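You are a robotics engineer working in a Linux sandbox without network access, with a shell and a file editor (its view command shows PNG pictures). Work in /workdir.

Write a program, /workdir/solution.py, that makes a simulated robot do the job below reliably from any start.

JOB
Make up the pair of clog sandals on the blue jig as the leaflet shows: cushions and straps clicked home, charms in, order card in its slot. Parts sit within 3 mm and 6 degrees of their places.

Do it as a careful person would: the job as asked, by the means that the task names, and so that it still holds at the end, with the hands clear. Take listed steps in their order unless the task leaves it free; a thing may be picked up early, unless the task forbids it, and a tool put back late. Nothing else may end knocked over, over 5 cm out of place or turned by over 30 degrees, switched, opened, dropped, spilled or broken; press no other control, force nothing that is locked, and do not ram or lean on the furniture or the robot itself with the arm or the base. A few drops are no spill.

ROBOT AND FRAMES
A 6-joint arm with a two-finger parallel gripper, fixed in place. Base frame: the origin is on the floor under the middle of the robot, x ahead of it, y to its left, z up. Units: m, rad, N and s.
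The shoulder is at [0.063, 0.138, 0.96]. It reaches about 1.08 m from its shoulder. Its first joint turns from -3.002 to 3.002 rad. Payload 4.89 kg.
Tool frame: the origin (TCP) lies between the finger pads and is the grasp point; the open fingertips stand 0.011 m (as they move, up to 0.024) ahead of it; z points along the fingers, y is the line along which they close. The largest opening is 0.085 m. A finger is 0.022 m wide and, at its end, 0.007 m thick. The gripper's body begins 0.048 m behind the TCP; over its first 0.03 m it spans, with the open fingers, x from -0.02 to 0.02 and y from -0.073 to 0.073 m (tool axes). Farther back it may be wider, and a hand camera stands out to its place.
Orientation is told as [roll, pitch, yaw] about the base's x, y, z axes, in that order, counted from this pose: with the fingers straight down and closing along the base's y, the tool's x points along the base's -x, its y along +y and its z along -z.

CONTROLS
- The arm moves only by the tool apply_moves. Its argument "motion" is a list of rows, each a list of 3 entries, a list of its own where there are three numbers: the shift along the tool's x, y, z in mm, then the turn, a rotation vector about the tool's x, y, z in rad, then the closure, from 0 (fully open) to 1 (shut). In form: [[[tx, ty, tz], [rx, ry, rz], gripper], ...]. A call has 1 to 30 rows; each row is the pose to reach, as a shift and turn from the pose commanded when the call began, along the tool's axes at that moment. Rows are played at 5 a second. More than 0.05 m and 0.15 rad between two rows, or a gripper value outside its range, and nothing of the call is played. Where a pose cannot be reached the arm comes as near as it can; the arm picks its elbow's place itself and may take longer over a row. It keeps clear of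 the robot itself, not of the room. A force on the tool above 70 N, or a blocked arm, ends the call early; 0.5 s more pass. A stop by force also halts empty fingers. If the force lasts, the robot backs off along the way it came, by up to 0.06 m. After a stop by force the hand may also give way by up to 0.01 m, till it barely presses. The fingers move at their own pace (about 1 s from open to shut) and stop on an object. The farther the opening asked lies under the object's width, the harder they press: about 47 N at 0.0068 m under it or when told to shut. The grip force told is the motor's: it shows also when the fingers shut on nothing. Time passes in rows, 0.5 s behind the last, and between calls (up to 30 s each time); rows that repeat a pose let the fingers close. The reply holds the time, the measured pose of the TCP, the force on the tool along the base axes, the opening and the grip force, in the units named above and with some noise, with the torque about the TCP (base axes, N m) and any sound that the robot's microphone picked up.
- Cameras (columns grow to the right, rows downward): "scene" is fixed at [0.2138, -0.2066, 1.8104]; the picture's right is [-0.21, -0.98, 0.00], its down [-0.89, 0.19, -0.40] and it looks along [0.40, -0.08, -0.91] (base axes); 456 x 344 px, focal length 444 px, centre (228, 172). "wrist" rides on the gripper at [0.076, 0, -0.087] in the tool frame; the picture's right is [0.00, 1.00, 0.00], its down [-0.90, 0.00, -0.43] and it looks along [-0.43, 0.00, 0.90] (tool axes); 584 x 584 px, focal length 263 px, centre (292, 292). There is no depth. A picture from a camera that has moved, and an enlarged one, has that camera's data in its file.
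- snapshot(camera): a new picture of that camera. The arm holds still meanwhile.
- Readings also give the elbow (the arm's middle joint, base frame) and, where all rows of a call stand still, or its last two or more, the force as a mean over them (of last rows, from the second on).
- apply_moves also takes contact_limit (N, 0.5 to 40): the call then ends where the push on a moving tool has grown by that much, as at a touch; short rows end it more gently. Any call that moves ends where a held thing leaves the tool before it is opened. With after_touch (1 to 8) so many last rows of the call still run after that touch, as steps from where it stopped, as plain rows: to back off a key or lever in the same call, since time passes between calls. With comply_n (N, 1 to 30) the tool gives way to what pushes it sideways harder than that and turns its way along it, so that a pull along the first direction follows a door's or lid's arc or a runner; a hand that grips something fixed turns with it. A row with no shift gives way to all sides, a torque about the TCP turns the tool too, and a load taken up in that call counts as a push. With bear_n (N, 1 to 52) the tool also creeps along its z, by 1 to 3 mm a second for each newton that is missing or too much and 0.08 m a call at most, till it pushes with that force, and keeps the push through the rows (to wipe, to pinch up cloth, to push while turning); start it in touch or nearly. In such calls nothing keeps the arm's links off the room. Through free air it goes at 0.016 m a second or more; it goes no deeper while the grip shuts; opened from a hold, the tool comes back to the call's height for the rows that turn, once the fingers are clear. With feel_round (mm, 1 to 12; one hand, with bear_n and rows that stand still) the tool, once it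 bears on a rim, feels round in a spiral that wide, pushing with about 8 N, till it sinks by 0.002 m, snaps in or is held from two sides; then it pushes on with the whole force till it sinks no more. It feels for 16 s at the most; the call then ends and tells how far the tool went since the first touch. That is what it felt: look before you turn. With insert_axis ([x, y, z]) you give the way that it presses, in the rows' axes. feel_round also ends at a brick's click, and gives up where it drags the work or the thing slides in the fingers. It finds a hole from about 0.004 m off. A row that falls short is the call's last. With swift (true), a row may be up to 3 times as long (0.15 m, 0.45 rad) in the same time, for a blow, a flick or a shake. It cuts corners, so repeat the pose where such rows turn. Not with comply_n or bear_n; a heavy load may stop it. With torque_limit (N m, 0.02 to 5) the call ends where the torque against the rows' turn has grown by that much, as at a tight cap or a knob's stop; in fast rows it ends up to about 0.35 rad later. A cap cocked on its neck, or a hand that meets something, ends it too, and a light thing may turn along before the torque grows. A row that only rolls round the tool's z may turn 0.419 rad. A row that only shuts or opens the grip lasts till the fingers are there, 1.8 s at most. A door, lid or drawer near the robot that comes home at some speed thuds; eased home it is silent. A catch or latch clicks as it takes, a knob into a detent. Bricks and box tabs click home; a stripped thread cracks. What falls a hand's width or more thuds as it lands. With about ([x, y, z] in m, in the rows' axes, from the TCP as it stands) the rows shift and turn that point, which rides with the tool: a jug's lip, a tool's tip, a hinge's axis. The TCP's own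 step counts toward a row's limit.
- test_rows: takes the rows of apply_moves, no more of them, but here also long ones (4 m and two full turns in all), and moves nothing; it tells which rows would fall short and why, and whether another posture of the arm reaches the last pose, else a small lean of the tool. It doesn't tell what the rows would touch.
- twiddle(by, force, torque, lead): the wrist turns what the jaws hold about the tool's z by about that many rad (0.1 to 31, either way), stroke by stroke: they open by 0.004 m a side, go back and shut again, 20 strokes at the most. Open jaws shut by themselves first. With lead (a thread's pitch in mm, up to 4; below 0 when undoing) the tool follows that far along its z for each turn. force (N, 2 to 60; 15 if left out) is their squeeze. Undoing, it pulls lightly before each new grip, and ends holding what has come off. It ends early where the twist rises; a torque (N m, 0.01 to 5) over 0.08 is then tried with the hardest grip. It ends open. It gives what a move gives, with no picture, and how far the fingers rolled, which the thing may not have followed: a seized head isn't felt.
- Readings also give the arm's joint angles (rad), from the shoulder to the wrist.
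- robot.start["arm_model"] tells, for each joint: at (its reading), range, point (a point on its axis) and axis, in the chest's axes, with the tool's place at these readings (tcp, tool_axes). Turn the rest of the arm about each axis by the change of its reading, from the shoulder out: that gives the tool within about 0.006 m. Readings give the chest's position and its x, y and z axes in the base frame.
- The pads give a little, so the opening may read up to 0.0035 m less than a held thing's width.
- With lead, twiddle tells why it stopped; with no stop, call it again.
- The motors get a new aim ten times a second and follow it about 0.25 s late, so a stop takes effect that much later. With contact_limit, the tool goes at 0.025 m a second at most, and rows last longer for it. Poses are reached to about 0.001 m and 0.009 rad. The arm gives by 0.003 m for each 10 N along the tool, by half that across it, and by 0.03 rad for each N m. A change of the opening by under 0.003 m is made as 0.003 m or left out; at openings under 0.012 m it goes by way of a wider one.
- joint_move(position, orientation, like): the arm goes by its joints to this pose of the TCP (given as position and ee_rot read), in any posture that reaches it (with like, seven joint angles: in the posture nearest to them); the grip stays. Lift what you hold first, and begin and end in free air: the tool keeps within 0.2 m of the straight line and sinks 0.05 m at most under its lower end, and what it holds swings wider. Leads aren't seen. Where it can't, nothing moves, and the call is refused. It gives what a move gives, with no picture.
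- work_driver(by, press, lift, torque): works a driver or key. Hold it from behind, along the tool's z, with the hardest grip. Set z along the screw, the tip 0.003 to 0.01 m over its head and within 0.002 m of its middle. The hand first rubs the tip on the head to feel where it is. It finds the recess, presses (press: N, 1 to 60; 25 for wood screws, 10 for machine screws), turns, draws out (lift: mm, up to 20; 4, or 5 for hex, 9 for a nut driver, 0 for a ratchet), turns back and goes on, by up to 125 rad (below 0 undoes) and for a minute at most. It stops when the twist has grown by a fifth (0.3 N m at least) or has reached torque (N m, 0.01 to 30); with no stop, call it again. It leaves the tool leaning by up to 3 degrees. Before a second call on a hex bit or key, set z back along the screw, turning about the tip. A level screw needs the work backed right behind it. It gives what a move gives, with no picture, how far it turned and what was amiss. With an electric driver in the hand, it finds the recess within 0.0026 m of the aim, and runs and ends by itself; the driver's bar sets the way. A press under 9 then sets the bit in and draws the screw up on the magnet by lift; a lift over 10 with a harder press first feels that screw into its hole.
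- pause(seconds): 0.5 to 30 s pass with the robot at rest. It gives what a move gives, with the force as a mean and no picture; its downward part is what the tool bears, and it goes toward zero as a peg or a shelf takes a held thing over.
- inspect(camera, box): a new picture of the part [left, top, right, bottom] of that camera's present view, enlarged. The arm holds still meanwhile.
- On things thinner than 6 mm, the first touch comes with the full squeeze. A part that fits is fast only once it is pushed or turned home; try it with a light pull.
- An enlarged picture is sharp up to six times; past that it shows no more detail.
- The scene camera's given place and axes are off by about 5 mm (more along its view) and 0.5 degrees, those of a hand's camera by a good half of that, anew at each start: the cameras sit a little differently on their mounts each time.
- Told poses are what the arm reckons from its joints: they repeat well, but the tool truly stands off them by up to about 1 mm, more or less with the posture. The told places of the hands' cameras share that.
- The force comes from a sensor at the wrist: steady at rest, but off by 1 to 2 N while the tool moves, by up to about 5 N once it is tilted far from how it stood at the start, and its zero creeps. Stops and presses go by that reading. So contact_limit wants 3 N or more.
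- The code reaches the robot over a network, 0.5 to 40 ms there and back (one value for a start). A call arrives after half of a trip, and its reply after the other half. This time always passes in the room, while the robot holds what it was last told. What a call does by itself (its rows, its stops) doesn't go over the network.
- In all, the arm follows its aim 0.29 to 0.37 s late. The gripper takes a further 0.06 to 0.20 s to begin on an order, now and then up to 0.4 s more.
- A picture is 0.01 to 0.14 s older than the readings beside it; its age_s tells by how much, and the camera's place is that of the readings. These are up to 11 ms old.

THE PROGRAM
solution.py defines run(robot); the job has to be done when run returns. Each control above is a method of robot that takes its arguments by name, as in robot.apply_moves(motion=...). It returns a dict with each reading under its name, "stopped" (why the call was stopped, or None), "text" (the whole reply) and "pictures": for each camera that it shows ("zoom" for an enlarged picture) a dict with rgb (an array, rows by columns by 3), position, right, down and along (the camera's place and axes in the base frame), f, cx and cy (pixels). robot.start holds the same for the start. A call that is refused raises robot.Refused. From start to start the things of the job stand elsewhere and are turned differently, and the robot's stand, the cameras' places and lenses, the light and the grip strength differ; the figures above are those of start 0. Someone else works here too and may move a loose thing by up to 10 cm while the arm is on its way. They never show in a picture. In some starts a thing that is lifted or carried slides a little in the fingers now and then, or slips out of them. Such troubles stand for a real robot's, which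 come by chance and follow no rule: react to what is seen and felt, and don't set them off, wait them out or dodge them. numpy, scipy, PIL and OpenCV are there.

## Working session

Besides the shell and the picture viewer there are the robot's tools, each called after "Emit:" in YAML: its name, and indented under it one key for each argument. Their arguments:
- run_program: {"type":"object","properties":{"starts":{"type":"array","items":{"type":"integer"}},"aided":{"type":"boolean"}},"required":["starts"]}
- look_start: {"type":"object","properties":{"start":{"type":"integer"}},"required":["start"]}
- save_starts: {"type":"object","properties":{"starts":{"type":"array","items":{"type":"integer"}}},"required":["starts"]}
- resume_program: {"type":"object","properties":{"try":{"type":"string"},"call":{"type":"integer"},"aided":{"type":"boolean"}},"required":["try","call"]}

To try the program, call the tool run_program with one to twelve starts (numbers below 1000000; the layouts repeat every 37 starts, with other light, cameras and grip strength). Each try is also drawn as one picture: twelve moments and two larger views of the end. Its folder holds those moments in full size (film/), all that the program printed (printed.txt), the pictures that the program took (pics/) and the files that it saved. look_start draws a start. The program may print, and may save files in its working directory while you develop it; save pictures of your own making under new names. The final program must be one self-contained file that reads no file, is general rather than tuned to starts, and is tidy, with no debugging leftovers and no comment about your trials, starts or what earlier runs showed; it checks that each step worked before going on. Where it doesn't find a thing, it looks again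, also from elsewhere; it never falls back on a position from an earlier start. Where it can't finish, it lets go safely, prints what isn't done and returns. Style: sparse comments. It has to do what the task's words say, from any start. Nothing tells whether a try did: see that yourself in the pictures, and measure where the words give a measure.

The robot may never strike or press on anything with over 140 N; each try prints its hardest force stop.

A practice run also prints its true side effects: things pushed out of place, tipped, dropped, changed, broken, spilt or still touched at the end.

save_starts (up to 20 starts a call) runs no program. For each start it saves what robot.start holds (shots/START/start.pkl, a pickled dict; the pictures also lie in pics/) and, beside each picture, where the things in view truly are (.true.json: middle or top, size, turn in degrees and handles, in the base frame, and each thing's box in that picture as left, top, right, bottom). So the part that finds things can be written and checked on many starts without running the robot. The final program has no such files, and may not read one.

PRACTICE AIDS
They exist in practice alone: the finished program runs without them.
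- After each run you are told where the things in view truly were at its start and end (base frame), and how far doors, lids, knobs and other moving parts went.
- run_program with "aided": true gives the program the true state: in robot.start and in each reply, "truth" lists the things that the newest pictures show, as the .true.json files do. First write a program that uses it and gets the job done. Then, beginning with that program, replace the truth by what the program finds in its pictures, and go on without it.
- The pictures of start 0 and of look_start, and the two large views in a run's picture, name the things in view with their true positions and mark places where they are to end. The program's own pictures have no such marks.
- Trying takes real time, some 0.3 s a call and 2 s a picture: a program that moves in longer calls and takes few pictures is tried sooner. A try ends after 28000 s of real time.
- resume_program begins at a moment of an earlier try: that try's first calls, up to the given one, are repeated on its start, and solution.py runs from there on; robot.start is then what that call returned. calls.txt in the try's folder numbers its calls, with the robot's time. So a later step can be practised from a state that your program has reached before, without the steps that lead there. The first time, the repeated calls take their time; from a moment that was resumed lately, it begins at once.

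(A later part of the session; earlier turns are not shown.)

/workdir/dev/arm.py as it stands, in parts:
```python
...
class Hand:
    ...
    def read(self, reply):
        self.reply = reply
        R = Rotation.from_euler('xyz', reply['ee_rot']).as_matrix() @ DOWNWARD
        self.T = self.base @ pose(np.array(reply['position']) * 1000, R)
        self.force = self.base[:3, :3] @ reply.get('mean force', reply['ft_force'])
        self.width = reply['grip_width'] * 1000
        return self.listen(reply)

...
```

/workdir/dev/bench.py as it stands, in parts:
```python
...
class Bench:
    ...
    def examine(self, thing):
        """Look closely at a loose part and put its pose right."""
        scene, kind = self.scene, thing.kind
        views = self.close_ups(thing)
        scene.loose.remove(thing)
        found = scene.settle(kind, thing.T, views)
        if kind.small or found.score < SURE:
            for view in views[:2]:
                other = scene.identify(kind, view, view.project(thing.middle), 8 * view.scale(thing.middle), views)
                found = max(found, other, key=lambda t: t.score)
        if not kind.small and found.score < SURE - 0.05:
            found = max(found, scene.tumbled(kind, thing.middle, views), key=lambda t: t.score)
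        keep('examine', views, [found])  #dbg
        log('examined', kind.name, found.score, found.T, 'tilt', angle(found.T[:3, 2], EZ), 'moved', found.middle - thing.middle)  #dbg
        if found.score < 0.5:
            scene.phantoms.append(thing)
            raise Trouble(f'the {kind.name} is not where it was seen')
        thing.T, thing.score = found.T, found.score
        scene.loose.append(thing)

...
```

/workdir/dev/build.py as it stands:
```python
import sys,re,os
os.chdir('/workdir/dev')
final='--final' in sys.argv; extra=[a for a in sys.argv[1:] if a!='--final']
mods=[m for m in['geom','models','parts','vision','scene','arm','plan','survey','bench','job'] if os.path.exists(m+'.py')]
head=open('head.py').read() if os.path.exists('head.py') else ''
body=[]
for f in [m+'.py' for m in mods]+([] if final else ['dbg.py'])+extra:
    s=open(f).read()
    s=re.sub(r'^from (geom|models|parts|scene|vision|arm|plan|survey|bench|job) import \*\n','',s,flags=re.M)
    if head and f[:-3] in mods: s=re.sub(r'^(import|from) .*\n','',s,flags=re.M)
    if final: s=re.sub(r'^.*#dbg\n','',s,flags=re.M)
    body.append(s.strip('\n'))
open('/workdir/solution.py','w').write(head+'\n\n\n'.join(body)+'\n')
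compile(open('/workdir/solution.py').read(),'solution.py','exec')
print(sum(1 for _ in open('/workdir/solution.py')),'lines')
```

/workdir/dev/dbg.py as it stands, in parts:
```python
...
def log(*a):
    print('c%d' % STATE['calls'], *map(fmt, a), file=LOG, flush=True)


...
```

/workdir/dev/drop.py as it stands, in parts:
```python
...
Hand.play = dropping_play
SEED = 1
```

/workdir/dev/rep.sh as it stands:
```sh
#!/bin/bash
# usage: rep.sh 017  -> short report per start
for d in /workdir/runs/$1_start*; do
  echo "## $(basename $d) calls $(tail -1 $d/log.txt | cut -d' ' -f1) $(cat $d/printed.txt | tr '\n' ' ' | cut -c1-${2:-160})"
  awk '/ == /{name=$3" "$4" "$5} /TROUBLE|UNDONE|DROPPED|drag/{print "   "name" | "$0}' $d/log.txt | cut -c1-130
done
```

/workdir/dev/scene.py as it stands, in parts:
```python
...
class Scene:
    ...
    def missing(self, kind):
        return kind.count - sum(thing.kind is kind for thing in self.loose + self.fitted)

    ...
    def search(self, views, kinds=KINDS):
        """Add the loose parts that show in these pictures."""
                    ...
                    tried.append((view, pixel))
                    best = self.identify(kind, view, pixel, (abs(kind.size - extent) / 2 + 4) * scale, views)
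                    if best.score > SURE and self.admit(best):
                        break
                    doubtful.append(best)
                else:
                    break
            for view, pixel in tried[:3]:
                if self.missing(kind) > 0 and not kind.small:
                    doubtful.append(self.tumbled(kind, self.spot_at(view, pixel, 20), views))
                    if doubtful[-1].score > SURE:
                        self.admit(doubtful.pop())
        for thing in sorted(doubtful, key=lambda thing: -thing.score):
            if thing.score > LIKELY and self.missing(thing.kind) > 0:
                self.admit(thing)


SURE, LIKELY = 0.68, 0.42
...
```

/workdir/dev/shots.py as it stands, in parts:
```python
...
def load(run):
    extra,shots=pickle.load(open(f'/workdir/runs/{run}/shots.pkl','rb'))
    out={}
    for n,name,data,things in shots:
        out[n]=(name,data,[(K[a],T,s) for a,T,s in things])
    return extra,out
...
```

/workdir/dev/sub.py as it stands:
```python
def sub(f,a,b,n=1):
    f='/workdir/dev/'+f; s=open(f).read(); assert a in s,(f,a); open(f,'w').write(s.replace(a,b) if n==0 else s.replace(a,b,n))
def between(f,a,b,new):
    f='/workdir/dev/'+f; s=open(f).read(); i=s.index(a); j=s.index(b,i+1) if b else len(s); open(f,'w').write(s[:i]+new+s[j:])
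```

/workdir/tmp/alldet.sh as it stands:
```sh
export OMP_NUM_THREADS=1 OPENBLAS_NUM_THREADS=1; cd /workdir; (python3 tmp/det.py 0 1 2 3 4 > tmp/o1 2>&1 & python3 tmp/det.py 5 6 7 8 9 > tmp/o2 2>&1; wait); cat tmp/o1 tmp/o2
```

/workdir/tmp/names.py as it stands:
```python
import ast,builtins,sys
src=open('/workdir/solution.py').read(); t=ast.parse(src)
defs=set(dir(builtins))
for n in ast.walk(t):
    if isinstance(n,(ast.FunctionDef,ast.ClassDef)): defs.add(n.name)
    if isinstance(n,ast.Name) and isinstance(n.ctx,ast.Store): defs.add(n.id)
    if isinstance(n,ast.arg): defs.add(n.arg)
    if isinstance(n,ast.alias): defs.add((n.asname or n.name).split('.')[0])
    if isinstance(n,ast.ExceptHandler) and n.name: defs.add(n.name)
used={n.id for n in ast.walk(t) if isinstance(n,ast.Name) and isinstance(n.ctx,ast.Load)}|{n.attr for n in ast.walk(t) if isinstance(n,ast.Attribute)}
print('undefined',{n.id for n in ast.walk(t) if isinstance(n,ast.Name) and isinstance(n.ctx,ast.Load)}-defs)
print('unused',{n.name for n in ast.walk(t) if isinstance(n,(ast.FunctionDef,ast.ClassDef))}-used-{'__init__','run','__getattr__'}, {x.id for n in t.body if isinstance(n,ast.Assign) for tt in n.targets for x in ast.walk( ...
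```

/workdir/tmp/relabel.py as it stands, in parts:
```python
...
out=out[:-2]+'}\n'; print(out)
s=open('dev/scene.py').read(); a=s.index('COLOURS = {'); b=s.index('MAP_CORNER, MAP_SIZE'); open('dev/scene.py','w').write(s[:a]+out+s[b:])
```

View /workdir/tmp/a.png

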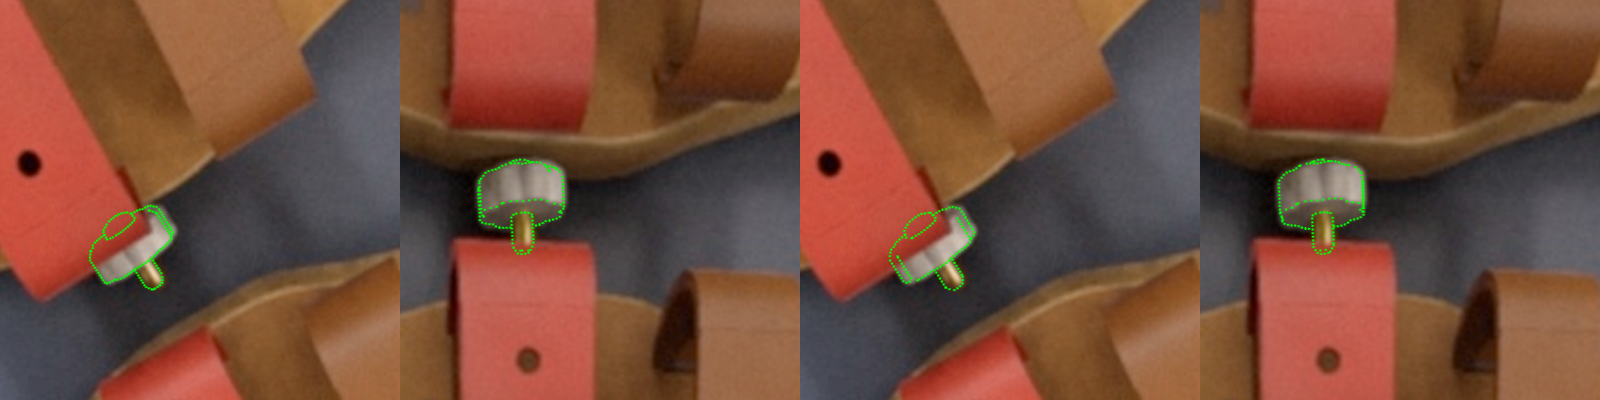

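```bash
cd /workdir/dev && cat > e1.py <<'E'
from sub import *
sub('scene.py','if self.missing(kind) > 0 and not kind.small:','if self.missing(kind) > 0:')
sub('bench.py','if not kind.small and found.score < SURE - 0.05:','if found.score < SURE - 0.05:')
E
python3 e1.py && rm e1.py && cd .. && time sh tmp/alldet.sh | cut -c1-200 | tail -30; python3 - <<'E'
import glob,re,pickle,numpy as np
for d in sorted(glob.glob('/workdir/runs/0[12][0-9]_start*')):
    if int(d.split('/')[-1][:3])<16: continue
    try: e,_=pickle.load(open(d+'/shots.pkl','rb')); T=open(d+'/text.txt').read().split('\n'); L=open(d+'/log.txt').read().split('\n')
    except: continue
    for i,l in enumerate(T):
        if 'left the tool' in l:
            c=int(l.split()[0][1:])
            P=lambda l:(e['base']@np.r_[np.array(eval(re.search(r'position: (\[.*?\])',l)[1]))*1000,1])[:3].round()
            st=[x for x in L if ' == ' in x and int(x.split()[0][1:])<c][-1]
            g=[x for x in L if ' gripped ' in x and int(x.split()[0][1:])<c][-1]; gc=int(g.split()[0][1:])
            tt=lambda l: float(re.search(r'time_s: ([\d.]+)',l)[1])
            gl=[x for x in T if x.startswith('c%d '%gc)][0]
            print(d[14:],st.split('==')[1],'from',P(gl),'at',P(l),'dt %.1f'%(tt(l)-tt(gl)),'calls',c-gc,'rows',l.split('time_s')[0].split()[-1],re.search(r'row \d+',l)[0])
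E
```

```text
0 leaf [243.  22.] -6.0 t 1.0 18.0 missing []
    left 0.91*, righ 0.94*, toe  0.86*, toe  0.89*, heel 0.89*, heel 0.95*, cush 0.83*, cush 0.86*, heel 0.96*, heel 0.96*, inst 0.83, inst 0.82, orde 0.89*, dais 0.88*, dais 0.74*, dais 0.78*, dais 0
    rej  0
1 leaf [191. -61.] 1.0 t 1.0 28.1 missing []
    left 0.94*, righ 0.94*, toe  0.88*, toe  0.87, heel 0.97*, heel 0.96*, cush 0.80*, cush 0.86*, heel 0.97*, heel 0.96*, inst 0.86, inst 0.92, orde 0.91*, dais 0.87*, dais 0.80*, dais 0.78*, stud 0.
    rej  0
2 leaf [231. -21.] -4.0 t 1.0 27.9 missing []
    left 0.92*, righ 0.94*, toe  0.84*, toe  0.86*, heel 0.94*, heel 0.93*, cush 0.84*, cush 0.78*, heel 0.95*, heel 0.93*, inst 0.78, inst 0.85, orde 0.94*, dais 0.81*, dais 0.83*, stud 0.88*, stud 0
    rej  0
3 leaf [226. -30.] -4.0 t 1.1 35.5 missing []
    left 0.93*, righ 0.95*, toe  0.90, toe  0.92*, heel 0.96*, heel 0.93*, cush 0.84*, cush 0.81*, heel 0.97*, heel 0.97*, inst 0.92, inst 0.89, orde 0.91*, dais 0.89*, dais 0.83*, dais 0.84*, stud 0.
    rej  0
4 leaf [221.   9.] -6.0 t 1.0 21.6 missing []
    left 0.93*, righ 0.95*, toe  0.85*, toe  0.83, heel 0.93*, heel 0.91*, cush 0.78*, cush 0.74*, heel 0.91*, heel 0.95*, inst 0.91, inst 0.89, orde 0.85*, dais 0.81*, dais 0.75*, dais 0.78*, stud 0.
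    rej  0
5 leaf [221. -20.] 3.0 t 1.0 28.9 missing []
    left 0.93*, righ 0.92*, toe  0.94, toe  0.86*, heel 0.86*, heel 0.94*, cush 0.81*, cush 0.82*, heel 0.95*, heel 0.95*, inst 0.88, inst 0.87, orde 0.88*, dais 0.77*, dais 0.69*, stud 0.85*, stud 0.
    rej  0
6 leaf [225.  50.] 4.0 t 1.0 19.4 missing []
    left 0.93*, righ 0.94*, toe  0.89*, toe  0.85, heel 0.96*, heel 0.97*, cush 0.84*, cush 0.87*, heel 0.96*, heel 0.94*, inst 0.92, inst 0.88, orde 0.87*, dais 0.82*, dais 0.72*, dais 0.72*, dais 0.
    rej  0
7 leaf [237.   1.] -4.0 t 1.0 19.8 missing []
    left 0.91*, righ 0.95*, toe  0.88*, toe  0.91, heel 0.88*, heel 0.95*, cush 0.80*, cush 0.78*, heel 0.94*, heel 0.94*, inst 0.83, inst 0.84, orde 0.93*, dais 0.81*, dais 0.77*, dais 0.73*, dais 0.
    rej  0
8 leaf [247.  -0.] 4.0 t 0.9 18.1 missing []
    left 0.92*, righ 0.93*, toe  0.81*, toe  0.86, heel 0.95*, heel 0.95*, cush 0.84*, cush 0.81*, heel 0.97*, heel 0.94*, inst 0.84, inst 0.89, orde 0.83*, dais 0.77*, dais 0.83*, dais 0.78*, dais 0.
    rej  0
9 leaf [201. -61.] 1.0 t 1.0 27.4 missing []
    left 0.94*, righ 0.96*, toe  0.94*, toe  0.81*, heel 0.90*, heel 0.93*, cush 0.78*, cush 0.80*, heel 0.92*, heel 0.93*, inst 0.85, inst 0.84, orde 0.93*, dais 0.80*, dais 0.83*, dais 0.70*, stud 0
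    rej  0
017_start0  left cushion 1 from [-97. 454.  21.] at [-97. 261. 103.] dt 5.5 calls 2 rows 30 row 17
017_start0  right instep strap 2 from [-119. -299.   65.] at [  3. -79. 124.] dt 3.9 calls 2 rows 9 row 8
017_start10  left toe strap 1 from [178. 227.  17.] at [-128. -299.   59.] dt 7.9 calls 2 rows 30 row 29
017_start10  left toe strap 4 from [ -13. -288.   55.] at [  28. -102.  120.] dt 4.0 calls 2 rows 18 row 10
017_start3  left toe strap 3 from [216. 240.   9.] at [-117.  298.  100.] dt 10.3 calls 3 rows 11 row 8
017_start3  left instep strap 1 from [125. 396.  63.] at [ 47. 164. 139.] dt 6.8 calls 2 rows 30 row 23
017_start8  left sole 1 from [-52. 206.  34.] at [-41. 129. 100.] dt 3.0 calls 2 rows 8 row 5
017_start8  left cushion 1 from [ -52. -205.   32.] at [-130.  400.   23.] dt 42.9 calls 28 rows 2 row 2
017_start8  right cushion 1 from [-130.  400.   23.] at [-134. -454.   21.] dt 49.6 calls 30 rows 2 row 2
018_start0  left heel tip 1 from [-141.  330.   40.] at [-98.  58.  80.] dt 4.3 calls 2 rows 11 row 11
018_start0  right heel 1 from [ -25. -305.   23.] at [-86. -55. 105.] dt 4.3 calls 2 rows 9 row 9
018_start10  left sole 1 from [-52. 205.  34.] at [-39. 109.  99.] dt 3.2 calls 2 rows 8 row 5
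018_start14  left heel 1 from [-39. 305.  24.] at [-40. 304.  68.] dt 1.9 calls 1 rows 6 row 6
018_start18  right cushion 1 from [-97. 426.  25.] at [-128. -430.   31.] dt 49.1 calls 29 rows 2 row 2
021_start39  order card 3 from [138.   0.  65.] at [138.   0.  90.] dt 1.8 calls 1 rows 4 row 4
021_start44  left heel 1 from [   8. -315.   22.] at [   8. -315.   67.] dt 2.0 calls 1 rows 6 row 6
021_start44  left daisy 1 1 from [-162.  291.   33.] at [ 12. 115. 121.] dt 4.8 calls 2 rows 15 row 12
021_start45  right stud 1 from [ 111. -484.   18.] at [  87. -376.  108.] dt 4.6 calls 2 rows 30 row 13
022_start46  right sole 1 from [ -52. -206.   32.] at [-32. -61.  94.] dt 4.0 calls 2 rows 8 row 7
022_start46  left stud 1 from [-52. 330.  34.] at [-29. 237. 110.] dt 4.8 calls 2 rows 28 row 11
022_start56  left stud 1 from [-58. 454.  26.] at [-38. 341. 109.] dt 4.3 calls 2 rows 27 row 9
023_start78  right heel tip 1 from [-131. -305.   40.] at [-128. -287.  101.] dt 15.7 calls 7 rows 9 row 7
023_start78  left cushion 3 from [-194.  214.   22.] at [-101.   61.  106.] dt 6.5 calls 2 rows 21 row 20
023_start78  right toe strap 1 from [  82. -347.   22.] at [  79. -267.  100.] dt 4.5 calls 2 rows 30 row 10
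023_start78  right toe strap 3 from [  46. -310.   19.] at [  49. -246.  100.] dt 5.4 calls 2 rows 30 row 15
024_start37  left heel tip 1 from [-141.  329.   39.] at [-99.  55.  95.] dt 11.1 calls 6 rows 5 row 3
024_start47  left toe strap 1 from [178. 227.  16.] at [ -66. -210.   79.] dt 10.2 calls 3 rows 17 row 8
024_start47  left toe strap 4 from [  68. -281.   27.] at [ -14. -279.  120.] dt 7.2 calls 2 rows 29 row 26
024_start47  right daisy 1 3 from [   7. -139.   29.] at [-155. -283.   53.] dt 6.2 calls 2 rows 21 row 21
024_start48  right instep strap 6 from [-83. 270.  17.] at [-84. 271.  54.] dt 2.1 calls 2 rows 29 row 1
024_start48  left daisy 1 1 from [  -0. -365.   34.] at [  37. -136.  113.] dt 6.1 calls 2 rows 30 row 21
024_start49  right toe strap 3 from [ -30. -170.   53.] at [ -45. -276.  120.] dt 6.2 calls 2 rows 25 row 21
024_start54  left heel tip 1 from [-165.  290.   40.] at [-98.  57.  84.] dt 15.0 calls 6 rows 2 row 2
024_start55  left toe strap 8 from [  55. -312.   55.] at [  59. -143.  120.] dt 3.6 calls 2 rows 14 row 7
024_start76  left cushion 5 from [-102.  257.   24.] at [-111.  156.   23.] dt 37.7 calls 21 rows 2 row 2
024_start76  right instep strap 2 from [-123. -308.   18.] at [  8. -59. 110.] dt 13.9 calls 7 rows 5 row 3
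real	2m17.933s
user	4m14.677s
sys	0m1.265s
```

```bash
cd /workdir && sed -i 's/^SEED = 1/SEED = 2/' dev/drop.py && python3 dev/build.py drop.py && python3 tmp/names.py
```

```text
2346 lines
undefined set()
unused set() set()
```

Emit:
run_program:
  starts: [37,49,50,53,55,76,40,45]
  aided: true

```text
start 37: the program ran to its end; ended at 1596 s after 887 calls; force stops 0; side effects: none; picture: runs/025_start37/film.png
truly, at the start (base frame, m): pinned heel tip middle [0.769, 0.044, 0.771], turned -27.0 degrees; clog heel middle [0.812, -0.041, 0.757], turned 130.0 degrees; left clog sole middle [0.757, -0.127, 0.769], turned -45.0 degrees; daisy charm middle [0.904, 0.01, 0.759], turned -153.0 degrees; daisy charm middle [0.853, -0.11, 0.759], turned -14.0 degrees; stud charm middle [0.839, 0.106, 0.759], turned -138.0 degrees; pinned heel tip middle [0.329, -0.414, 0.771], turned -45.0 degrees; clog heel middle [0.392, -0.477, 0.757], turned -45.0 degrees; right clog sole middle [0.484, -0.414, 0.769], turned -45.0 degrees; daisy charm middle [0.29, -0.506, 0.759], turned 131.0 degrees; daisy charm middle [0.571, -0.593, 0.759], turned 121.0 degrees; stud charm middle [0.321, -0.633, 0.749], turned -23.0 degrees; order card middle [0.598, -0.535, 0.774], turned -135.0 degrees; heel cushion middle [0.882, 0.093, 0.752], turned 134.0 degrees; heel cushion middle [0.334, -0.551, 0.753], turned 161.0 degrees; toe strap middle [0.942, -0.119, 0.764], turned -125.0 degrees
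truly, at the end (base frame, m): pinned heel tip middle [0.607, -0.181, 0.785], turned -45.0 degrees; clog heel middle [0.607, -0.181, 0.779], turned -45.0 degrees; left clog sole middle [0.669, -0.244, 0.783], turned -46.0 degrees; daisy charm middle [0.634, -0.381, 0.817], turned -134.0 degrees; daisy charm middle [0.708, -0.308, 0.817], turned 135.0 degrees; stud charm middle [0.689, -0.26, 0.827], turned -145.0 degrees; pinned heel tip middle [0.527, -0.261, 0.785], turned -45.0 degrees; clog heel middle [0.527, -0.26, 0.779], turned -45.0 degrees; right clog sole middle [0.59, -0.322, 0.783], turned -44.0 degrees; daisy charm middle [0.653, -0.362, 0.817], turned 46.0 degrees; daisy charm middle [0.728, -0.288, 0.817], turned -76.0 degrees; stud charm middle [0.605, -0.342, 0.827], turned -132.0 degrees; order card middle [0.731, -0.385, 0.787], turned -135.0 degrees; heel cushion middle [0.607, -0.181, 0.808], turned -45.0 degrees; heel cushion middle [0.527, -0.261, 0.808], turned -44.0 degrees; toe strap middle [0.718, -0.298, 0.795], turned 135.0 degrees
The sandals are made up.

start 49: the program ran to its end; ended at 2570 s after 1071 calls; force stops 0; side effects: none; picture: runs/025_start49/film.png
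truly, at the start (base frame, m): pinned heel tip middle [0.654, 0.053, 0.771], turned -45.0 degrees; clog heel middle [0.753, -0.036, 0.757], turned 154.0 degrees; left clog sole middle [0.651, -0.092, 0.769], turned -45.0 degrees; daisy charm middle [0.69, 0.154, 0.759], turned 8.0 degrees; daisy charm middle [0.89, -0.066, 0.757], turned 84.0 degrees; stud charm middle [0.961, -0.137, 0.75], turned 44.0 degrees; pinned heel tip middle [0.199, -0.356, 0.771], turned 162.0 degrees; clog heel middle [0.319, -0.483, 0.757], turned 53.0 degrees; right clog sole middle [0.367, -0.375, 0.769], turned -45.0 degrees; daisy charm middle [0.387, -0.562, 0.759], turned 134.0 degrees; daisy charm middle [0.146, -0.558, 0.75], turned 50.0 degrees; stud charm middle [0.433, -0.603, 0.759], turned 35.0 degrees; order card middle [0.492, -0.499, 0.774], turned -135.0 degrees; heel cushion middle [0.711, 0.09, 0.753], turned -46.0 degrees; heel cushion middle [0.122, -0.446, 0.753], turned 31.0 degrees; toe strap middle [0.864, -0.105, 0.764], turned -127.0 degrees
truly, at the end (base frame, m): pinned heel tip middle [0.5, -0.145, 0.785], turned -45.0 degrees; clog heel middle [0.613, -0.109, 0.776], turned 59.0 degrees; left clog sole middle [0.651, -0.092, 0.769], turned -45.0 degrees; daisy charm middle [0.69, 0.154, 0.759], turned 8.0 degrees; daisy charm middle [0.89, -0.066, 0.757], turned 84.0 degrees; stud charm middle [0.961, -0.137, 0.75], turned 44.0 degrees; pinned heel tip middle [0.421, -0.224, 0.785], turned -45.0 degrees; clog heel middle [0.501, -0.145, 0.779], turned -45.0 degrees; right clog sole middle [0.367, -0.375, 0.769], turned -45.0 degrees; daisy charm middle [0.387, -0.562, 0.759], turned 134.0 degrees; stud charm middle [0.433, -0.603, 0.759], turned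 35.0 degrees; order card middle [0.492, -0.499, 0.774], turned -135.0 degrees; heel cushion middle [0.711, 0.09, 0.753], turned -46.0 degrees; toe strap middle [0.864, -0.105, 0.764], turned -127.0 degrees; instep strap middle [0.817, -0.179, 0.761], turned -7.0 degrees; instep strap middle [0.418, -0.644, 0.758], turned -64.0 degrees
Stopped: the right heel could not be fitted
Traceback (most recent call last):
  File "solution.py", line 2215, in run
    job.assemble()
    ~~~~~~~~~~~~^^
  File "solution.py", line 2177, in assemble
    raise Trouble(f'the {step.name} could not be fitted')
<run_path>.Trouble: the right heel could not be fitted
Not done: right heel, left sole, right sole, left cushion, right cushion, left toe strap, right toe strap, left instep strap, right instep strap, left daisy 1, left daisy 2, right daisy 1, right daisy 2, left stud, right stud, order card

start 50: the program ran to its end; ended at 2928 s after 1739 calls; force stops 0; side effects: none; picture: runs/025_start50/film.png
truly, at the start (base frame, m): pinned heel tip middle [0.54, 0.032, 0.771], turned 162.0 degrees; clog heel middle [0.68, -0.24, 0.757], turned -64.0 degrees; left clog sole middle [0.545, -0.127, 0.769], turned -45.0 degrees; daisy charm middle [0.861, -0.125, 0.75], turned 153.0 degrees; daisy charm middle [0.75, -0.159, 0.759], turned 130.0 degrees; stud charm middle [0.8, -0.185, 0.75], turned -31.0 degrees; pinned heel tip middle [0.128, -0.408, 0.771], turned 51.0 degrees; clog heel middle [0.106, -0.567, 0.757], turned 28.0 degrees; right clog sole middle [0.261, -0.41, 0.769], turned -45.0 degrees; daisy charm middle [0.389, -0.574, 0.759], turned 25.0 degrees; daisy charm middle [0.314, -0.587, 0.759], turned -11.0 degrees; stud charm middle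 [0.05, -0.486, 0.759], turned 92.0 degrees; order card middle [0.386, -0.534, 0.774], turned -135.0 degrees; heel cushion middle [0.613, 0.142, 0.753], turned -131.0 degrees; heel cushion middle [0.157, -0.485, 0.753], turned -65.0 degrees; toe strap middle [0.687, 0.031, 0.764], turned 2.0 degrees
truly, at the end (base frame, m): pinned heel tip middle [0.394, -0.18, 0.785], turned -45.0 degrees; left clog sole middle [0.457, -0.243, 0.783], turned -45.0 degrees; daisy charm middle [0.421, -0.381, 0.817], turned 46.0 degrees; daisy charm middle [0.516, -0.287, 0.817], turned -180.0 degrees; stud charm middle [0.453, -0.259, 0.794], turned -169.0 degrees; clog heel middle [0.315, -0.259, 0.779], turned -44.0 degrees; right clog sole middle [0.377, -0.322, 0.783], turned -45.0 degrees; daisy charm middle [0.496, -0.306, 0.817], turned -47.0 degrees; daisy charm middle [0.44, -0.362, 0.817], turned -129.0 degrees; stud charm middle [0.477, -0.258, 0.827], turned -136.0 degrees; order card middle [0.386, -0.534, 0.774], turned -135.0 degrees; heel cushion middle [0.394, -0.181, 0.808], turned -44.0 degrees; heel cushion middle [0.314, -0.26, 0.808], turned 135.0 degrees; toe strap middle [0.43, -0.371, 0.795], turned 135.0 degrees; toe strap middle [0.506, -0.296, 0.795], turned -45.0 degrees; instep strap middle [0.477, -0.258, 0.8], turned -45.0 degrees
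Stopped: the right stud could not be fitted
Traceback (most recent call last):
  File "solution.py", line 2215, in run
    job.assemble()
    ~~~~~~~~~~~~^^
  File "solution.py", line 2177, in assemble
    raise Trouble(f'the {step.name} could not be fitted')
<run_path>.Trouble: the right stud could not be fitted
Not done: right stud, order card

start 53: the program ran to its end; ended at 2409 s after 1294 calls; force stops 0; side effects: none; picture: runs/025_start53/film.png
truly, at the start (base frame, m): pinned heel tip middle [0.72, -0.025, 0.771], turned -118.0 degrees; clog heel middle [0.777, -0.093, 0.757], turned 99.0 degrees; left clog sole middle [0.686, -0.198, 0.769], turned -45.0 degrees; daisy charm middle [0.764, 0.033, 0.759], turned -121.0 degrees; daisy charm middle [0.803, -0.206, 0.759], turned 87.0 degrees; stud charm middle [0.873, -0.199, 0.759], turned -158.0 degrees; pinned heel tip middle [0.254, -0.501, 0.771], turned 151.0 degrees; clog heel middle [0.367, -0.596, 0.757], turned 34.0 degrees; right clog sole middle [0.403, -0.481, 0.769], turned -45.0 degrees; daisy charm middle [0.318, -0.81, 0.75], turned 133.0 degrees; daisy charm middle [0.454, -0.693, 0.759], turned -86.0 degrees; stud charm middle [0.407, -0.706, 0.759], turned 17.0 degrees; order card middle [0.527, -0.605, 0.774], turned -135.0 degrees; heel cushion middle [0.831, 0.002, 0.752], turned 122.0 degrees; heel cushion middle [0.173, -0.562, 0.753], turned -162.0 degrees; toe strap middle [0.825, -0.312, 0.764], turned -80.0 degrees
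truly, at the end (base frame, m): pinned heel tip middle [0.536, -0.251, 0.785], turned -45.0 degrees; clog heel middle [0.536, -0.25, 0.779], turned -44.0 degrees; left clog sole middle [0.598, -0.313, 0.783], turned -45.0 degrees; daisy charm middle [0.657, -0.357, 0.817], turned 45.0 degrees; daisy charm middle [0.638, -0.376, 0.817], turned 0.0 degrees; stud charm middle [0.873, -0.199, 0.759], turned -158.0 degrees; pinned heel tip middle [0.457, -0.331, 0.785], turned -45.0 degrees; clog heel middle [0.457, -0.33, 0.779], turned -45.0 degrees; right clog sole middle [0.519, -0.393, 0.783], turned -45.0 degrees; daisy charm middle [0.582, -0.433, 0.817], turned 180.0 degrees; daisy charm middle [0.622, -0.412, 0.771], turned -170.0 degrees; stud charm middle [0.407, -0.706, 0.759], turned 17.0 degrees; order card middle [0.527, -0.605, 0.774], turned -135.0 degrees; heel cushion middle [0.536, -0.251, 0.808], turned -45.0 degrees; heel cushion middle [0.457, -0.331, 0.808], turned 134.0 degrees; toe strap middle [0.647, -0.367, 0.795], turned 135.0 degrees
Stopped: the right daisy 2 could not be fitted
Traceback (most recent call last):
  File "solution.py", line 2215, in run
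    job.assemble()
    ~~~~~~~~~~~~^^
  File "solution.py", line 2177, in assemble
    raise Trouble(f'the {step.name} could not be fitted')
<run_path>.Trouble: the right daisy 2 could not be fitted
Not done: right daisy 2, left stud, right stud, order card

start 55: the program ran to its end; ended at 2533 s after 1239 calls; force stops 0; side effects: none; picture: runs/025_start55/film.png
truly, at the start (base frame, m): pinned heel tip middle [0.794, 0.055, 0.771], turned -131.0 degrees; clog heel middle [0.824, -0.046, 0.757], turned -45.0 degrees; left clog sole middle [0.757, -0.127, 0.769], turned -45.0 degrees; daisy charm middle [1.037, -0.074, 0.759], turned -144.0 degrees; daisy charm middle [0.93, -0.248, 0.759], turned -150.0 degrees; stud charm middle [1.004, -0.144, 0.759], turned 90.0 degrees; pinned heel tip middle [0.302, -0.395, 0.771], turned 168.0 degrees; clog heel middle [0.304, -0.601, 0.754], turned 84.0 degrees; right clog sole middle [0.473, -0.41, 0.769], turned -45.0 degrees; daisy charm middle [0.496, -0.577, 0.759], turned 176.0 degrees; daisy charm middle [0.457, -0.738, 0.75], turned 13.0 degrees; stud charm middle [0.321, -0.519, 0.759], turned -45.0 degrees; order card middle [0.598, -0.535, 0.774], turned -135.0 degrees; heel cushion middle [0.868, 0.079, 0.753], turned -43.0 degrees; heel cushion middle [0.242, -0.506, 0.753], turned 17.0 degrees; toe strap middle [0.914, -0.101, 0.764], turned -96.0 degrees
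truly, at the end (base frame, m): clog heel middle [0.606, -0.182, 0.779], turned -45.0 degrees; left clog sole middle [0.669, -0.244, 0.783], turned -45.0 degrees; daisy charm middle [0.699, -0.376, 0.773], turned 58.0 degrees; daisy charm middle [0.728, -0.288, 0.817], turned -90.0 degrees; stud charm middle [1.004, -0.144, 0.759], turned 90.0 degrees; clog heel middle [0.527, -0.26, 0.779], turned -45.0 degrees; right clog sole middle [0.59, -0.322, 0.783], turned -45.0 degrees; daisy charm middle [0.709, -0.307, 0.817], turned -134.0 degrees; daisy charm middle [0.654, -0.361, 0.817], turned 45.0 degrees; stud charm middle [0.321, -0.519, 0.759], turned -45.0 degrees; order card middle [0.598, -0.534, 0.774], turned -135.0 degrees; heel cushion middle [0.606, -0.181, 0.808], turned -45.0 degrees; heel cushion middle [0.527, -0.26, 0.808], turned 135.0 degrees; toe strap middle [0.644, -0.371, 0.795], turned -45.0 degrees; toe strap middle [0.718, -0.297, 0.795], turned 136.0 degrees; instep strap middle [0.688, -0.258, 0.8], turned 136.0 degrees
Stopped: the right daisy 2 could not be fitted
Traceback (most recent call last):
  File "solution.py", line 2215, in run
    job.assemble()
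    ~~~~~~~~~~~~^^
  File "solution.py", line 2177, in assemble
    raise Trouble(f'the {step.name} could not be fitted')
<run_path>.Trouble: the right daisy 2 could not be fitted
Not done: right daisy 2, left stud, right stud, order card

start 76: the program ran to its end; ended at 3888 s after 2405 calls; force stops 0; side effects: none; picture: runs/025_start76/film.png
truly, at the start (base frame, m): pinned heel tip middle [0.893, 0.005, 0.771], turned -132.0 degrees; clog heel middle [0.921, -0.154, 0.757], turned -146.0 degrees; left clog sole middle [0.757, -0.127, 0.769], turned -45.0 degrees; daisy charm middle [0.864, 0.118, 0.748], turned -37.0 degrees; daisy charm middle [0.849, 0.079, 0.759], turned -53.0 degrees; stud charm middle [1.013, -0.023, 0.75], turned 156.0 degrees; pinned heel tip middle [0.357, -0.437, 0.771], turned 124.0 degrees; clog heel middle [0.389, -0.53, 0.757], turned -42.0 degrees; right clog sole middle [0.473, -0.41, 0.769], turned -45.0 degrees; daisy charm middle [0.372, -0.639, 0.757], turned -43.0 degrees; daisy charm middle [0.31, -0.518, 0.759], turned 103.0 degrees; stud charm middle [0.233, -0.523, 0.75], turned -156.0 degrees; order card middle [0.598, -0.535, 0.774], turned -135.0 degrees; heel cushion middle [0.832, 0.049, 0.753], turned 149.0 degrees; heel cushion middle [0.251, -0.445, 0.753], turned 84.0 degrees; toe strap middle [0.753, 0.026, 0.764], turned 56.0 degrees
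truly, at the end (base frame, m): clog heel middle [0.608, -0.182, 0.779], turned -47.0 degrees; left clog sole middle [0.67, -0.244, 0.783], turned -45.0 degrees; daisy charm middle [0.711, -0.306, 0.817], turned 136.0 degrees; daisy charm middle [0.729, -0.286, 0.817], turned -90.0 degrees; pinned heel tip middle [0.528, -0.259, 0.785], turned -46.0 degrees; clog heel middle [0.528, -0.26, 0.779], turned -46.0 degrees; right clog sole middle [0.59, -0.321, 0.783], turned -44.0 degrees; daisy charm middle [0.635, -0.379, 0.817], turned -45.0 degrees; daisy charm middle [0.593, -0.346, 0.795], turned 38.0 degrees; stud charm middle [0.233, -0.523, 0.75], turned -156.0 degrees; order card middle [0.598, -0.534, 0.774], turned -135.0 degrees; heel cushion middle [0.607, -0.181, 0.808], turned 135.0 degrees; heel cushion middle [0.528, -0.259, 0.808], turned -46.0 degrees; toe strap middle [0.72, -0.297, 0.795], turned -45.0 degrees; toe strap middle [0.644, -0.37, 0.795], turned 135.0 degrees; instep strap middle [0.605, -0.341, 0.8], turned 135.0 degrees
Stopped: the right daisy 2 could not be fitted
Traceback (most recent call last):
  File "solution.py", line 2215, in run
    job.assemble()
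    ~~~~~~~~~~~~^^
  File "solution.py", line 2177, in assemble
    raise Trouble(f'the {step.name} could not be fitted')
<run_path>.Trouble: the right daisy 2 could not be fitted
Not done: right daisy 2, left stud, right stud, order card

start 40: the program ran to its end; ended at 1499 s after 837 calls; force stops 0; side effects: none; picture: runs/025_start40/film.png
truly, at the start (base frame, m): pinned heel tip middle [0.773, 0.024, 0.771], turned 58.0 degrees; clog heel middle [0.854, -0.091, 0.757], turned 174.0 degrees; left clog sole middle [0.757, -0.127, 0.769], turned -45.0 degrees; daisy charm middle [0.855, -0.279, 0.759], turned 130.0 degrees; daisy charm middle [0.933, 0.056, 0.748], turned 68.0 degrees; stud charm middle [0.892, 0.024, 0.759], turned -24.0 degrees; pinned heel tip middle [0.288, -0.583, 0.769], turned -83.0 degrees; clog heel middle [0.392, -0.477, 0.757], turned -45.0 degrees; right clog sole middle [0.473, -0.41, 0.769], turned -45.0 degrees; daisy charm middle [0.404, -0.577, 0.759], turned -154.0 degrees; daisy charm middle [0.322, -0.508, 0.759], turned 159.0 degrees; stud charm middle [0.456, -0.65, 0.759], turned -21.0 degrees; order card middle [0.598, -0.534, 0.774], turned -135.0 degrees; heel cushion middle [0.851, 0.056, 0.753], turned -39.0 degrees; heel cushion middle [0.257, -0.453, 0.753], turned -79.0 degrees; toe strap middle [0.979, -0.229, 0.758], turned -45.0 degrees
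truly, at the end (base frame, m): pinned heel tip middle [0.606, -0.18, 0.785], turned -45.0 degrees; left clog sole middle [0.669, -0.243, 0.783], turned -45.0 degrees; daisy charm middle [0.728, -0.287, 0.817], turned -180.0 degrees; daisy charm middle [0.633, -0.381, 0.817], turned -135.0 degrees; stud charm middle [0.689, -0.258, 0.827], turned -13.0 degrees; clog heel middle [0.528, -0.26, 0.779], turned -45.0 degrees; right clog sole middle [0.59, -0.322, 0.783], turned -45.0 degrees; daisy charm middle [0.709, -0.305, 0.817], turned 180.0 degrees; daisy charm middle [0.653, -0.362, 0.817], turned -135.0 degrees; stud charm middle [0.605, -0.342, 0.827], turned -5.0 degrees; order card middle [0.732, -0.386, 0.787], turned -134.0 degrees; heel cushion middle [0.607, -0.18, 0.808], turned 135.0 degrees; heel cushion middle [0.528, -0.26, 0.808], turned 135.0 degrees; toe strap middle [0.718, -0.296, 0.795], turned 135.0 degrees; toe strap middle [0.643, -0.371, 0.795], turned -45.0 degrees; instep strap middle [0.689, -0.258, 0.8], turned 135.0 degrees
The sandals are made up.

start 45: the program ran to its end; ended at 1629 s after 1011 calls; force stops 0; side effects: none; picture: runs/025_start45/film.png
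truly, at the start (base frame, m): pinned heel tip middle [0.571, 0.014, 0.771], turned -146.0 degrees; clog heel middle [0.697, -0.086, 0.757], turned 104.0 degrees; left clog sole middle [0.58, -0.162, 0.769], turned -45.0 degrees; daisy charm middle [0.708, 0.04, 0.759], turned 59.0 degrees; daisy charm middle [0.663, 0.081, 0.759], turned -17.0 degrees; stud charm middle [0.613, -0.032, 0.759], turned 114.0 degrees; pinned heel tip middle [0.169, -0.57, 0.771], turned -37.0 degrees; clog heel middle [0.394, -0.667, 0.754], turned -164.0 degrees; right clog sole middle [0.297, -0.446, 0.769], turned -45.0 degrees; daisy charm middle [0.105, -0.503, 0.759], turned 60.0 degrees; daisy charm middle [0.246, -0.494, 0.759], turned -65.0 degrees; stud charm middle [0.184, -0.757, 0.748], turned -119.0 degrees; order card middle [0.421, -0.57, 0.774], turned -135.0 degrees; heel cushion middle [0.651, 0.049, 0.753], turned -45.0 degrees; heel cushion middle [0.047, -0.548, 0.751], turned 125.0 degrees; toe strap middle [0.711, -0.286, 0.764], turned 97.0 degrees
truly, at the end (base frame, m): pinned heel tip middle [0.43, -0.215, 0.785], turned -45.0 degrees; clog heel middle [0.43, -0.215, 0.779], turned -45.0 degrees; left clog sole middle [0.493, -0.278, 0.783], turned -45.0 degrees; daisy charm middle [0.506, -0.377, 0.773], turned 124.0 degrees; daisy charm middle [0.533, -0.34, 0.817], turned 45.0 degrees; stud charm middle [0.613, -0.032, 0.759], turned 114.0 degrees; pinned heel tip middle [0.35, -0.296, 0.785], turned -45.0 degrees; clog heel middle [0.35, -0.296, 0.779], turned -45.0 degrees; right clog sole middle [0.413, -0.358, 0.783], turned -44.0 degrees; daisy charm middle [0.476, -0.398, 0.817], turned 45.0 degrees; daisy charm middle [0.551, -0.322, 0.817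], turned 17.0 degrees; stud charm middle [0.184, -0.757, 0.748], turned -119.0 degrees; order card middle [0.421, -0.569, 0.774], turned -135.0 degrees; heel cushion middle [0.43, -0.216, 0.808], turned -45.0 degrees; heel cushion middle [0.35, -0.296, 0.808], turned 136.0 degrees; toe strap middle [0.542, -0.331, 0.795], turned -45.0 degrees
Stopped: the right daisy 2 could not be fitted
Traceback (most recent call last):
  File "solution.py", line 2215, in run
    job.assemble()
    ~~~~~~~~~~~~^^
  File "solution.py", line 2177, in assemble
    raise Trouble(f'the {step.name} could not be fitted')
<run_path>.Trouble: the right daisy 2 could not be fitted
Not done: right daisy 2, left stud, right stud, order card
```

```bash
cd /workdir && dev/rep.sh 025 60 | awk '{k=$0; sub(/c[0-9]+ /,"",k); gsub(/[0-9.-]+/,"",k); if(k==p){n++} else {if(n)print "      (x"n" more)"; n=0; print}; p=k}' | grep -v "injected drop" | cut -c1-120 | head -150
```

```text
## 025_start37 calls c885 The sandals are made up. 
   left heel tip | c41 TROUBLE the heel tip is not where it was seen
   left heel 1 | c107 DROPPED heel [-95.0 81.0 113.2] holds False
   right heel 1 | c166 TROUBLE the heel has slipped out
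   left sole 1 | c201 DROPPED left sole [-9.3 55.5 107.9] holds False
   right instep strap | c442 DROPPED instep strap [-119.1 -299.1 80.8] holds False
   right instep strap | c462 DROPPED instep strap [14.2 -58.5 113.1] holds False
   left stud 1 | c647 DROPPED stud [15.1 58.6 138.7] holds False
   right stud 3 | c767 DROPPED stud [-48.4 -148.2 114.9] holds False
   right stud 5 | c789 TROUBLE stopped in row 10: the held thing left the tool; the commanded pose is now the measured o
## 025_start40 calls c835 The sandals are made up. 
   right heel tip | c85 DROPPED heel tip [-48.4 -385.8 85.8] holds False
   left heel 1 | c127 DROPPED heel [-95.0 68.8 117.0] holds False
   right heel 1 | c175 DROPPED heel [-99.4 -56.6 119.5] holds False
   right cushion 1 | c297 DROPPED cushion [-99.1 -55.6 116.0] holds False
   left toe strap | c356 DROPPED toe strap [62.1 52.8 108.2] holds False
   left instep strap | c445 DROPPED instep strap [22.2 82.7 112.0] holds False
   left stud 1 | c649 DROPPED stud [1.6 140.2 124.9] holds False
   left stud 3 | c671 DROPPED stud [6.6 108.2 111.7] holds False
   right stud 1 | c721 DROPPED stud [71.3 -223.5 107.6] holds False
   right stud 4 | c757 TROUBLE the arm fell short
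## 025_start45 calls c1009 Stopped: the right daisy 2 could not be fitted Traceback (mo
   left heel 1 | c106 DROPPED heel [-41.4 213.8 87.7] holds False
   left cushion 1 | c215 DROPPED cushion [-103.4 95.1 109.1] holds False
   right cushion 1 | c266 DROPPED cushion [-105.4 -128.4 109.9] holds False
   right toe strap | c346 DROPPED toe strap [78.7 -153.0 94.0] holds False
   left daisy 2 | c493 DROPPED daisy [63.8 40.6 126.6] holds False
   right daisy 2 | c578 TROUBLE the daisy cannot be taken
      (x14 more)
## 025_start49 calls c1069 Stopped: the right heel could not be fitted Traceback (most 
   left heel 1 | c100 DROPPED heel [-53.1 147.8 95.8] holds False
   left heel 3 | c158 TROUBLE the heel does not go in
   left heel 5 | c184 TROUBLE the heel is not where it was seen
   right heel 1 | c239 TROUBLE the heel is not where it was seen
      (x5 more)
## 025_start50 calls c1737 Stopped: the right stud could not be fitted Traceback (most 
   right heel 1 | c121 DROPPED heel [-76.0 -177.5 100.7] holds False
   left sole 1 | c164 DROPPED left sole [-10.2 54.5 108.6] holds False
   right sole 1 | c207 DROPPED right sole [-10.6 -55.2 107.7] holds False
   left cushion 1 | c260 TROUBLE the cushion does not sit in its place
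      (x1 more)
   right toe strap | c390 DROPPED toe strap [63.0 -53.9 108.1] holds False
   left daisy 2 | c537 DROPPED daisy [62.8 42.7 127.8] holds False
   right daisy 1 | c571 DROPPED daisy [61.2 -40.0 129.1] holds False
   left stud 1 | c645 DROPPED stud [14.5 62.4 139.4] holds False
   right stud 1 | c702 TROUBLE the stud cannot be taken
      (x1 more)
   right stud 5 | c780 TROUBLE the stud is not where it was seen
      (x1 more)
## 025_start53 calls c1292 Stopped: the right daisy 2 could not be fitted Traceback (mo
   left heel tip | c50 DROPPED heel tip [-107.6 156.5 90.3] holds False
   right heel tip | c95 DROPPED heel tip [-104.9 -124.5 91.0] holds False
   right heel tip | c109 drag [24.0 9.9 0.0] touch [-0.4 -0.7 -3.8]
   right heel tip | c111    dragged [19.9 7.3 -1.6] [-1.0 0.7 0.6]
   right heel tip | c124 drag [-24.0 9.9 0.0] touch [0.2 -0.7 -4.6]
   right heel tip | c126    dragged [-24.1 9.5 -7.0] [-0.1 -0.2 0.4]
   right heel tip | c140 drag [24.0 9.9 0.0] touch [-0.4 -0.0 -5.1]
   right heel tip | c142    dragged [23.6 9.9 -6.5] [-0.8 0.4 1.2]
   left heel 1 | c202 DROPPED heel [-90.4 95.9 111.8] holds False
   left heel 3 | c225 DROPPED heel [-98.0 56.2 119.6] holds False
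   left sole 1 | c295 DROPPED left sole [-10.4 55.1 108.2] holds False
   left cushion 1 | c355 DROPPED cushion [-88.4 242.5 99.7] holds False
   left toe strap | c457 DROPPED toe strap [63.6 53.2 109.8] holds False
   right toe strap | c510 DROPPED toe strap [64.1 -53.1 107.7] holds False
   left instep strap | c581 DROPPED instep strap [-57.7 -155.9 96.6] holds False
   left instep strap | c619 DROPPED instep strap [71.5 -227.0 94.8] holds False
   right instep strap | c673 DROPPED instep strap [1.3 -83.2 110.6] holds False
   left daisy 2 | c768 DROPPED daisy [61.9 66.4 128.5] holds False
   right daisy 1 | c829 DROPPED daisy [69.5 -85.5 121.1] holds False
   right daisy 1 | c858 DROPPED daisy [-42.4 -234.6 83.6] holds False
   right daisy 1 | c907 TROUBLE the arm fell short
   right daisy 2 | c952 TROUBLE the daisy cannot be taken
      (x14 more)
## 025_start55 calls c1237 Stopped: the right daisy 2 could not be fitted Traceback (mo
   left heel 1 | c128 DROPPED heel [-81.0 126.9 104.3] holds False
   left cushion 1 | c232 TROUBLE the cushion is not where it was seen
   right cushion 1 | c279 TROUBLE the cushion is not where it was seen
   left toe strap | c344 TROUBLE stopped in row 4: the held thing left the tool; the commanded pose is now the measured 
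   right toe strap | c413 DROPPED toe strap [61.8 -52.3 109.9] holds False
   right toe strap | c435 DROPPED toe strap [14.7 -316.9 71.1] holds False
   left instep strap | c542 DROPPED instep strap [-37.7 -83.6 104.3] holds False
   right instep strap | c613 DROPPED instep strap [-118.9 -298.7 79.8] holds False
   right instep strap | c650 DROPPED instep strap [15.2 -58.7 114.1] holds False
   left daisy 2 | c726 TROUBLE stopped in row 19: the held thing left the tool; the commanded pose is now the measured o
   left daisy 2 | c750 DROPPED daisy [62.4 39.0 129.1] holds False
   right daisy 2 | c829 DROPPED daisy [67.9 -14.3 124.9] holds False
   right daisy 2 | c853 drag [-0.0 -26.0 0.0] touch [0.2 -0.4 -0.7]
   right daisy 2 | c855    dragged [0.6 -26.5 -2.2] [0.5 -0.2 0.8]
   right daisy 2 | c871 drag [0.0 26.0 0.0] touch [-0.4 -0.3 -0.7]
   right daisy 2 | c873    dragged [0.2 26.2 -2.5] [-0.1 -0.8 0.5]
   right daisy 2 | c890 drag [-9.9 24.0 0.0] touch [0.5 -0.1 -0.6]
   right daisy 2 | c892    dragged [-10.0 24.2 -1.8] [0.4 -0.6 2.0]
   right daisy 2 | c908 drag [-9.9 24.0 0.0] touch [0.1 -0.5 -0.0]
   right daisy 2 | c910    dragged [-10.1 23.4 -1.8] [0.6 -0.6 0.8]
   right daisy 2 | c925 drag [9.9 -24.0 0.0] touch [0.2 -0.3 -0.9]
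   right daisy 2 | c927    dragged [9.8 -24.5 -2.5] [0.3 -0.0 0.8]
   right daisy 2 | c943 drag [-9.9 24.0 0.0] touch [-0.7 -0.0 -0.2]
   right daisy 2 | c945    dragged [-10.4 23.8 -2.1] [-0.0 -1.3 0.5]
   right daisy 2 | c961 drag [9.9 24.0 0.0] touch [-0.3 0.3 -0.9]
   right daisy 2 | c963    dragged [9.9 24.2 -3.0] [0.2 -1.1 0.9]
   right daisy 2 | c978 drag [-9.9 -24.0 0.0] touch [-0.5 -0.3 0.5]
   right daisy 2 | c980    dragged [-9.8 -24.2 -1.2] [0.7 -0.1 0.3]
   right daisy 2 | c995 drag [-0.0 -26.0 0.0] touch [0.1 0.1 0.6]
   right daisy 2 | c997    dragged [0.3 -26.7 0.6] [0.1 -1.1 3.6]
   right daisy 2 | c1012 drag [18.4 -18.4 0.0] touch [0.4 0.4 -0.9]
   right daisy 2 | c1014    dragged [18.0 -17.9 -2.5] [-0.4 -0.2 2.5]
   right daisy 2 | c1029 drag [0.0 26.0 0.0] touch [0.0 -0.1 -0.1]
   right daisy 2 | c1031    dragged [0.1 26.4 -2.1] [-0.1 -1.2 0.6]
   right daisy 2 | c1047 drag [0.0 26.0 0.0] touch [0.3 0.0 0.1]
   right daisy 2 | c1049    dragged [0.4 26.1 -2.1] [-0.1 -1.6 0.5]
   right daisy 2 | c1063 TROUBLE the daisy cannot be taken
      (x7 more)
## 025_start76 calls c2403 Stopped: the right daisy 2 could not be fitted Traceback (mo
   left heel tip | c50 DROPPED heel tip [-46.2 301.8 85.7] holds False
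   left heel 1 | c175 TROUBLE the heel does not go in
   left sole 1 | c312 TROUBLE the left sole does not go in
   left sole 1 | c317 DROPPED left sole [-30.4 200.0 75.7] holds False
   left sole 4 | c379 TROUBLE the left sole does not go in
      (x3 more)
   right sole 1 | c648 DROPPED right sole [-10.8 -54.0 108.2] holds False
   right toe strap | c826 DROPPED toe strap [62.2 -51.9 108.4] holds False
   left instep strap | c900 DROPPED instep strap [46.0 -290.3 74.5] holds False
   left instep strap | c939 DROPPED instep strap [15.5 -33.7 109.5] holds False
   left daisy 2 | c1103 DROPPED daisy [-21.9 -232.6 95.8] holds False
   left daisy 2 | c1126 DROPPED daisy [40.3 -33.2 115.8] holds False
   right daisy 1 | c1227 DROPPED daisy [63.2 -159.6 114.5] holds False
   right daisy 1 | c1241 TROUBLE the daisy is not where it was seen
```

```bash
cd /workdir && a=""; for s in 45 50 53 55 76 49; do n=$(grep "shot" runs/025_start$s/log.txt | tail -1 | awk '{print $3}'); a="$a 025_start$s:$n"; done; python3 dev/shots.py $a -s 520 -c 3
```

```text
(no output)
```

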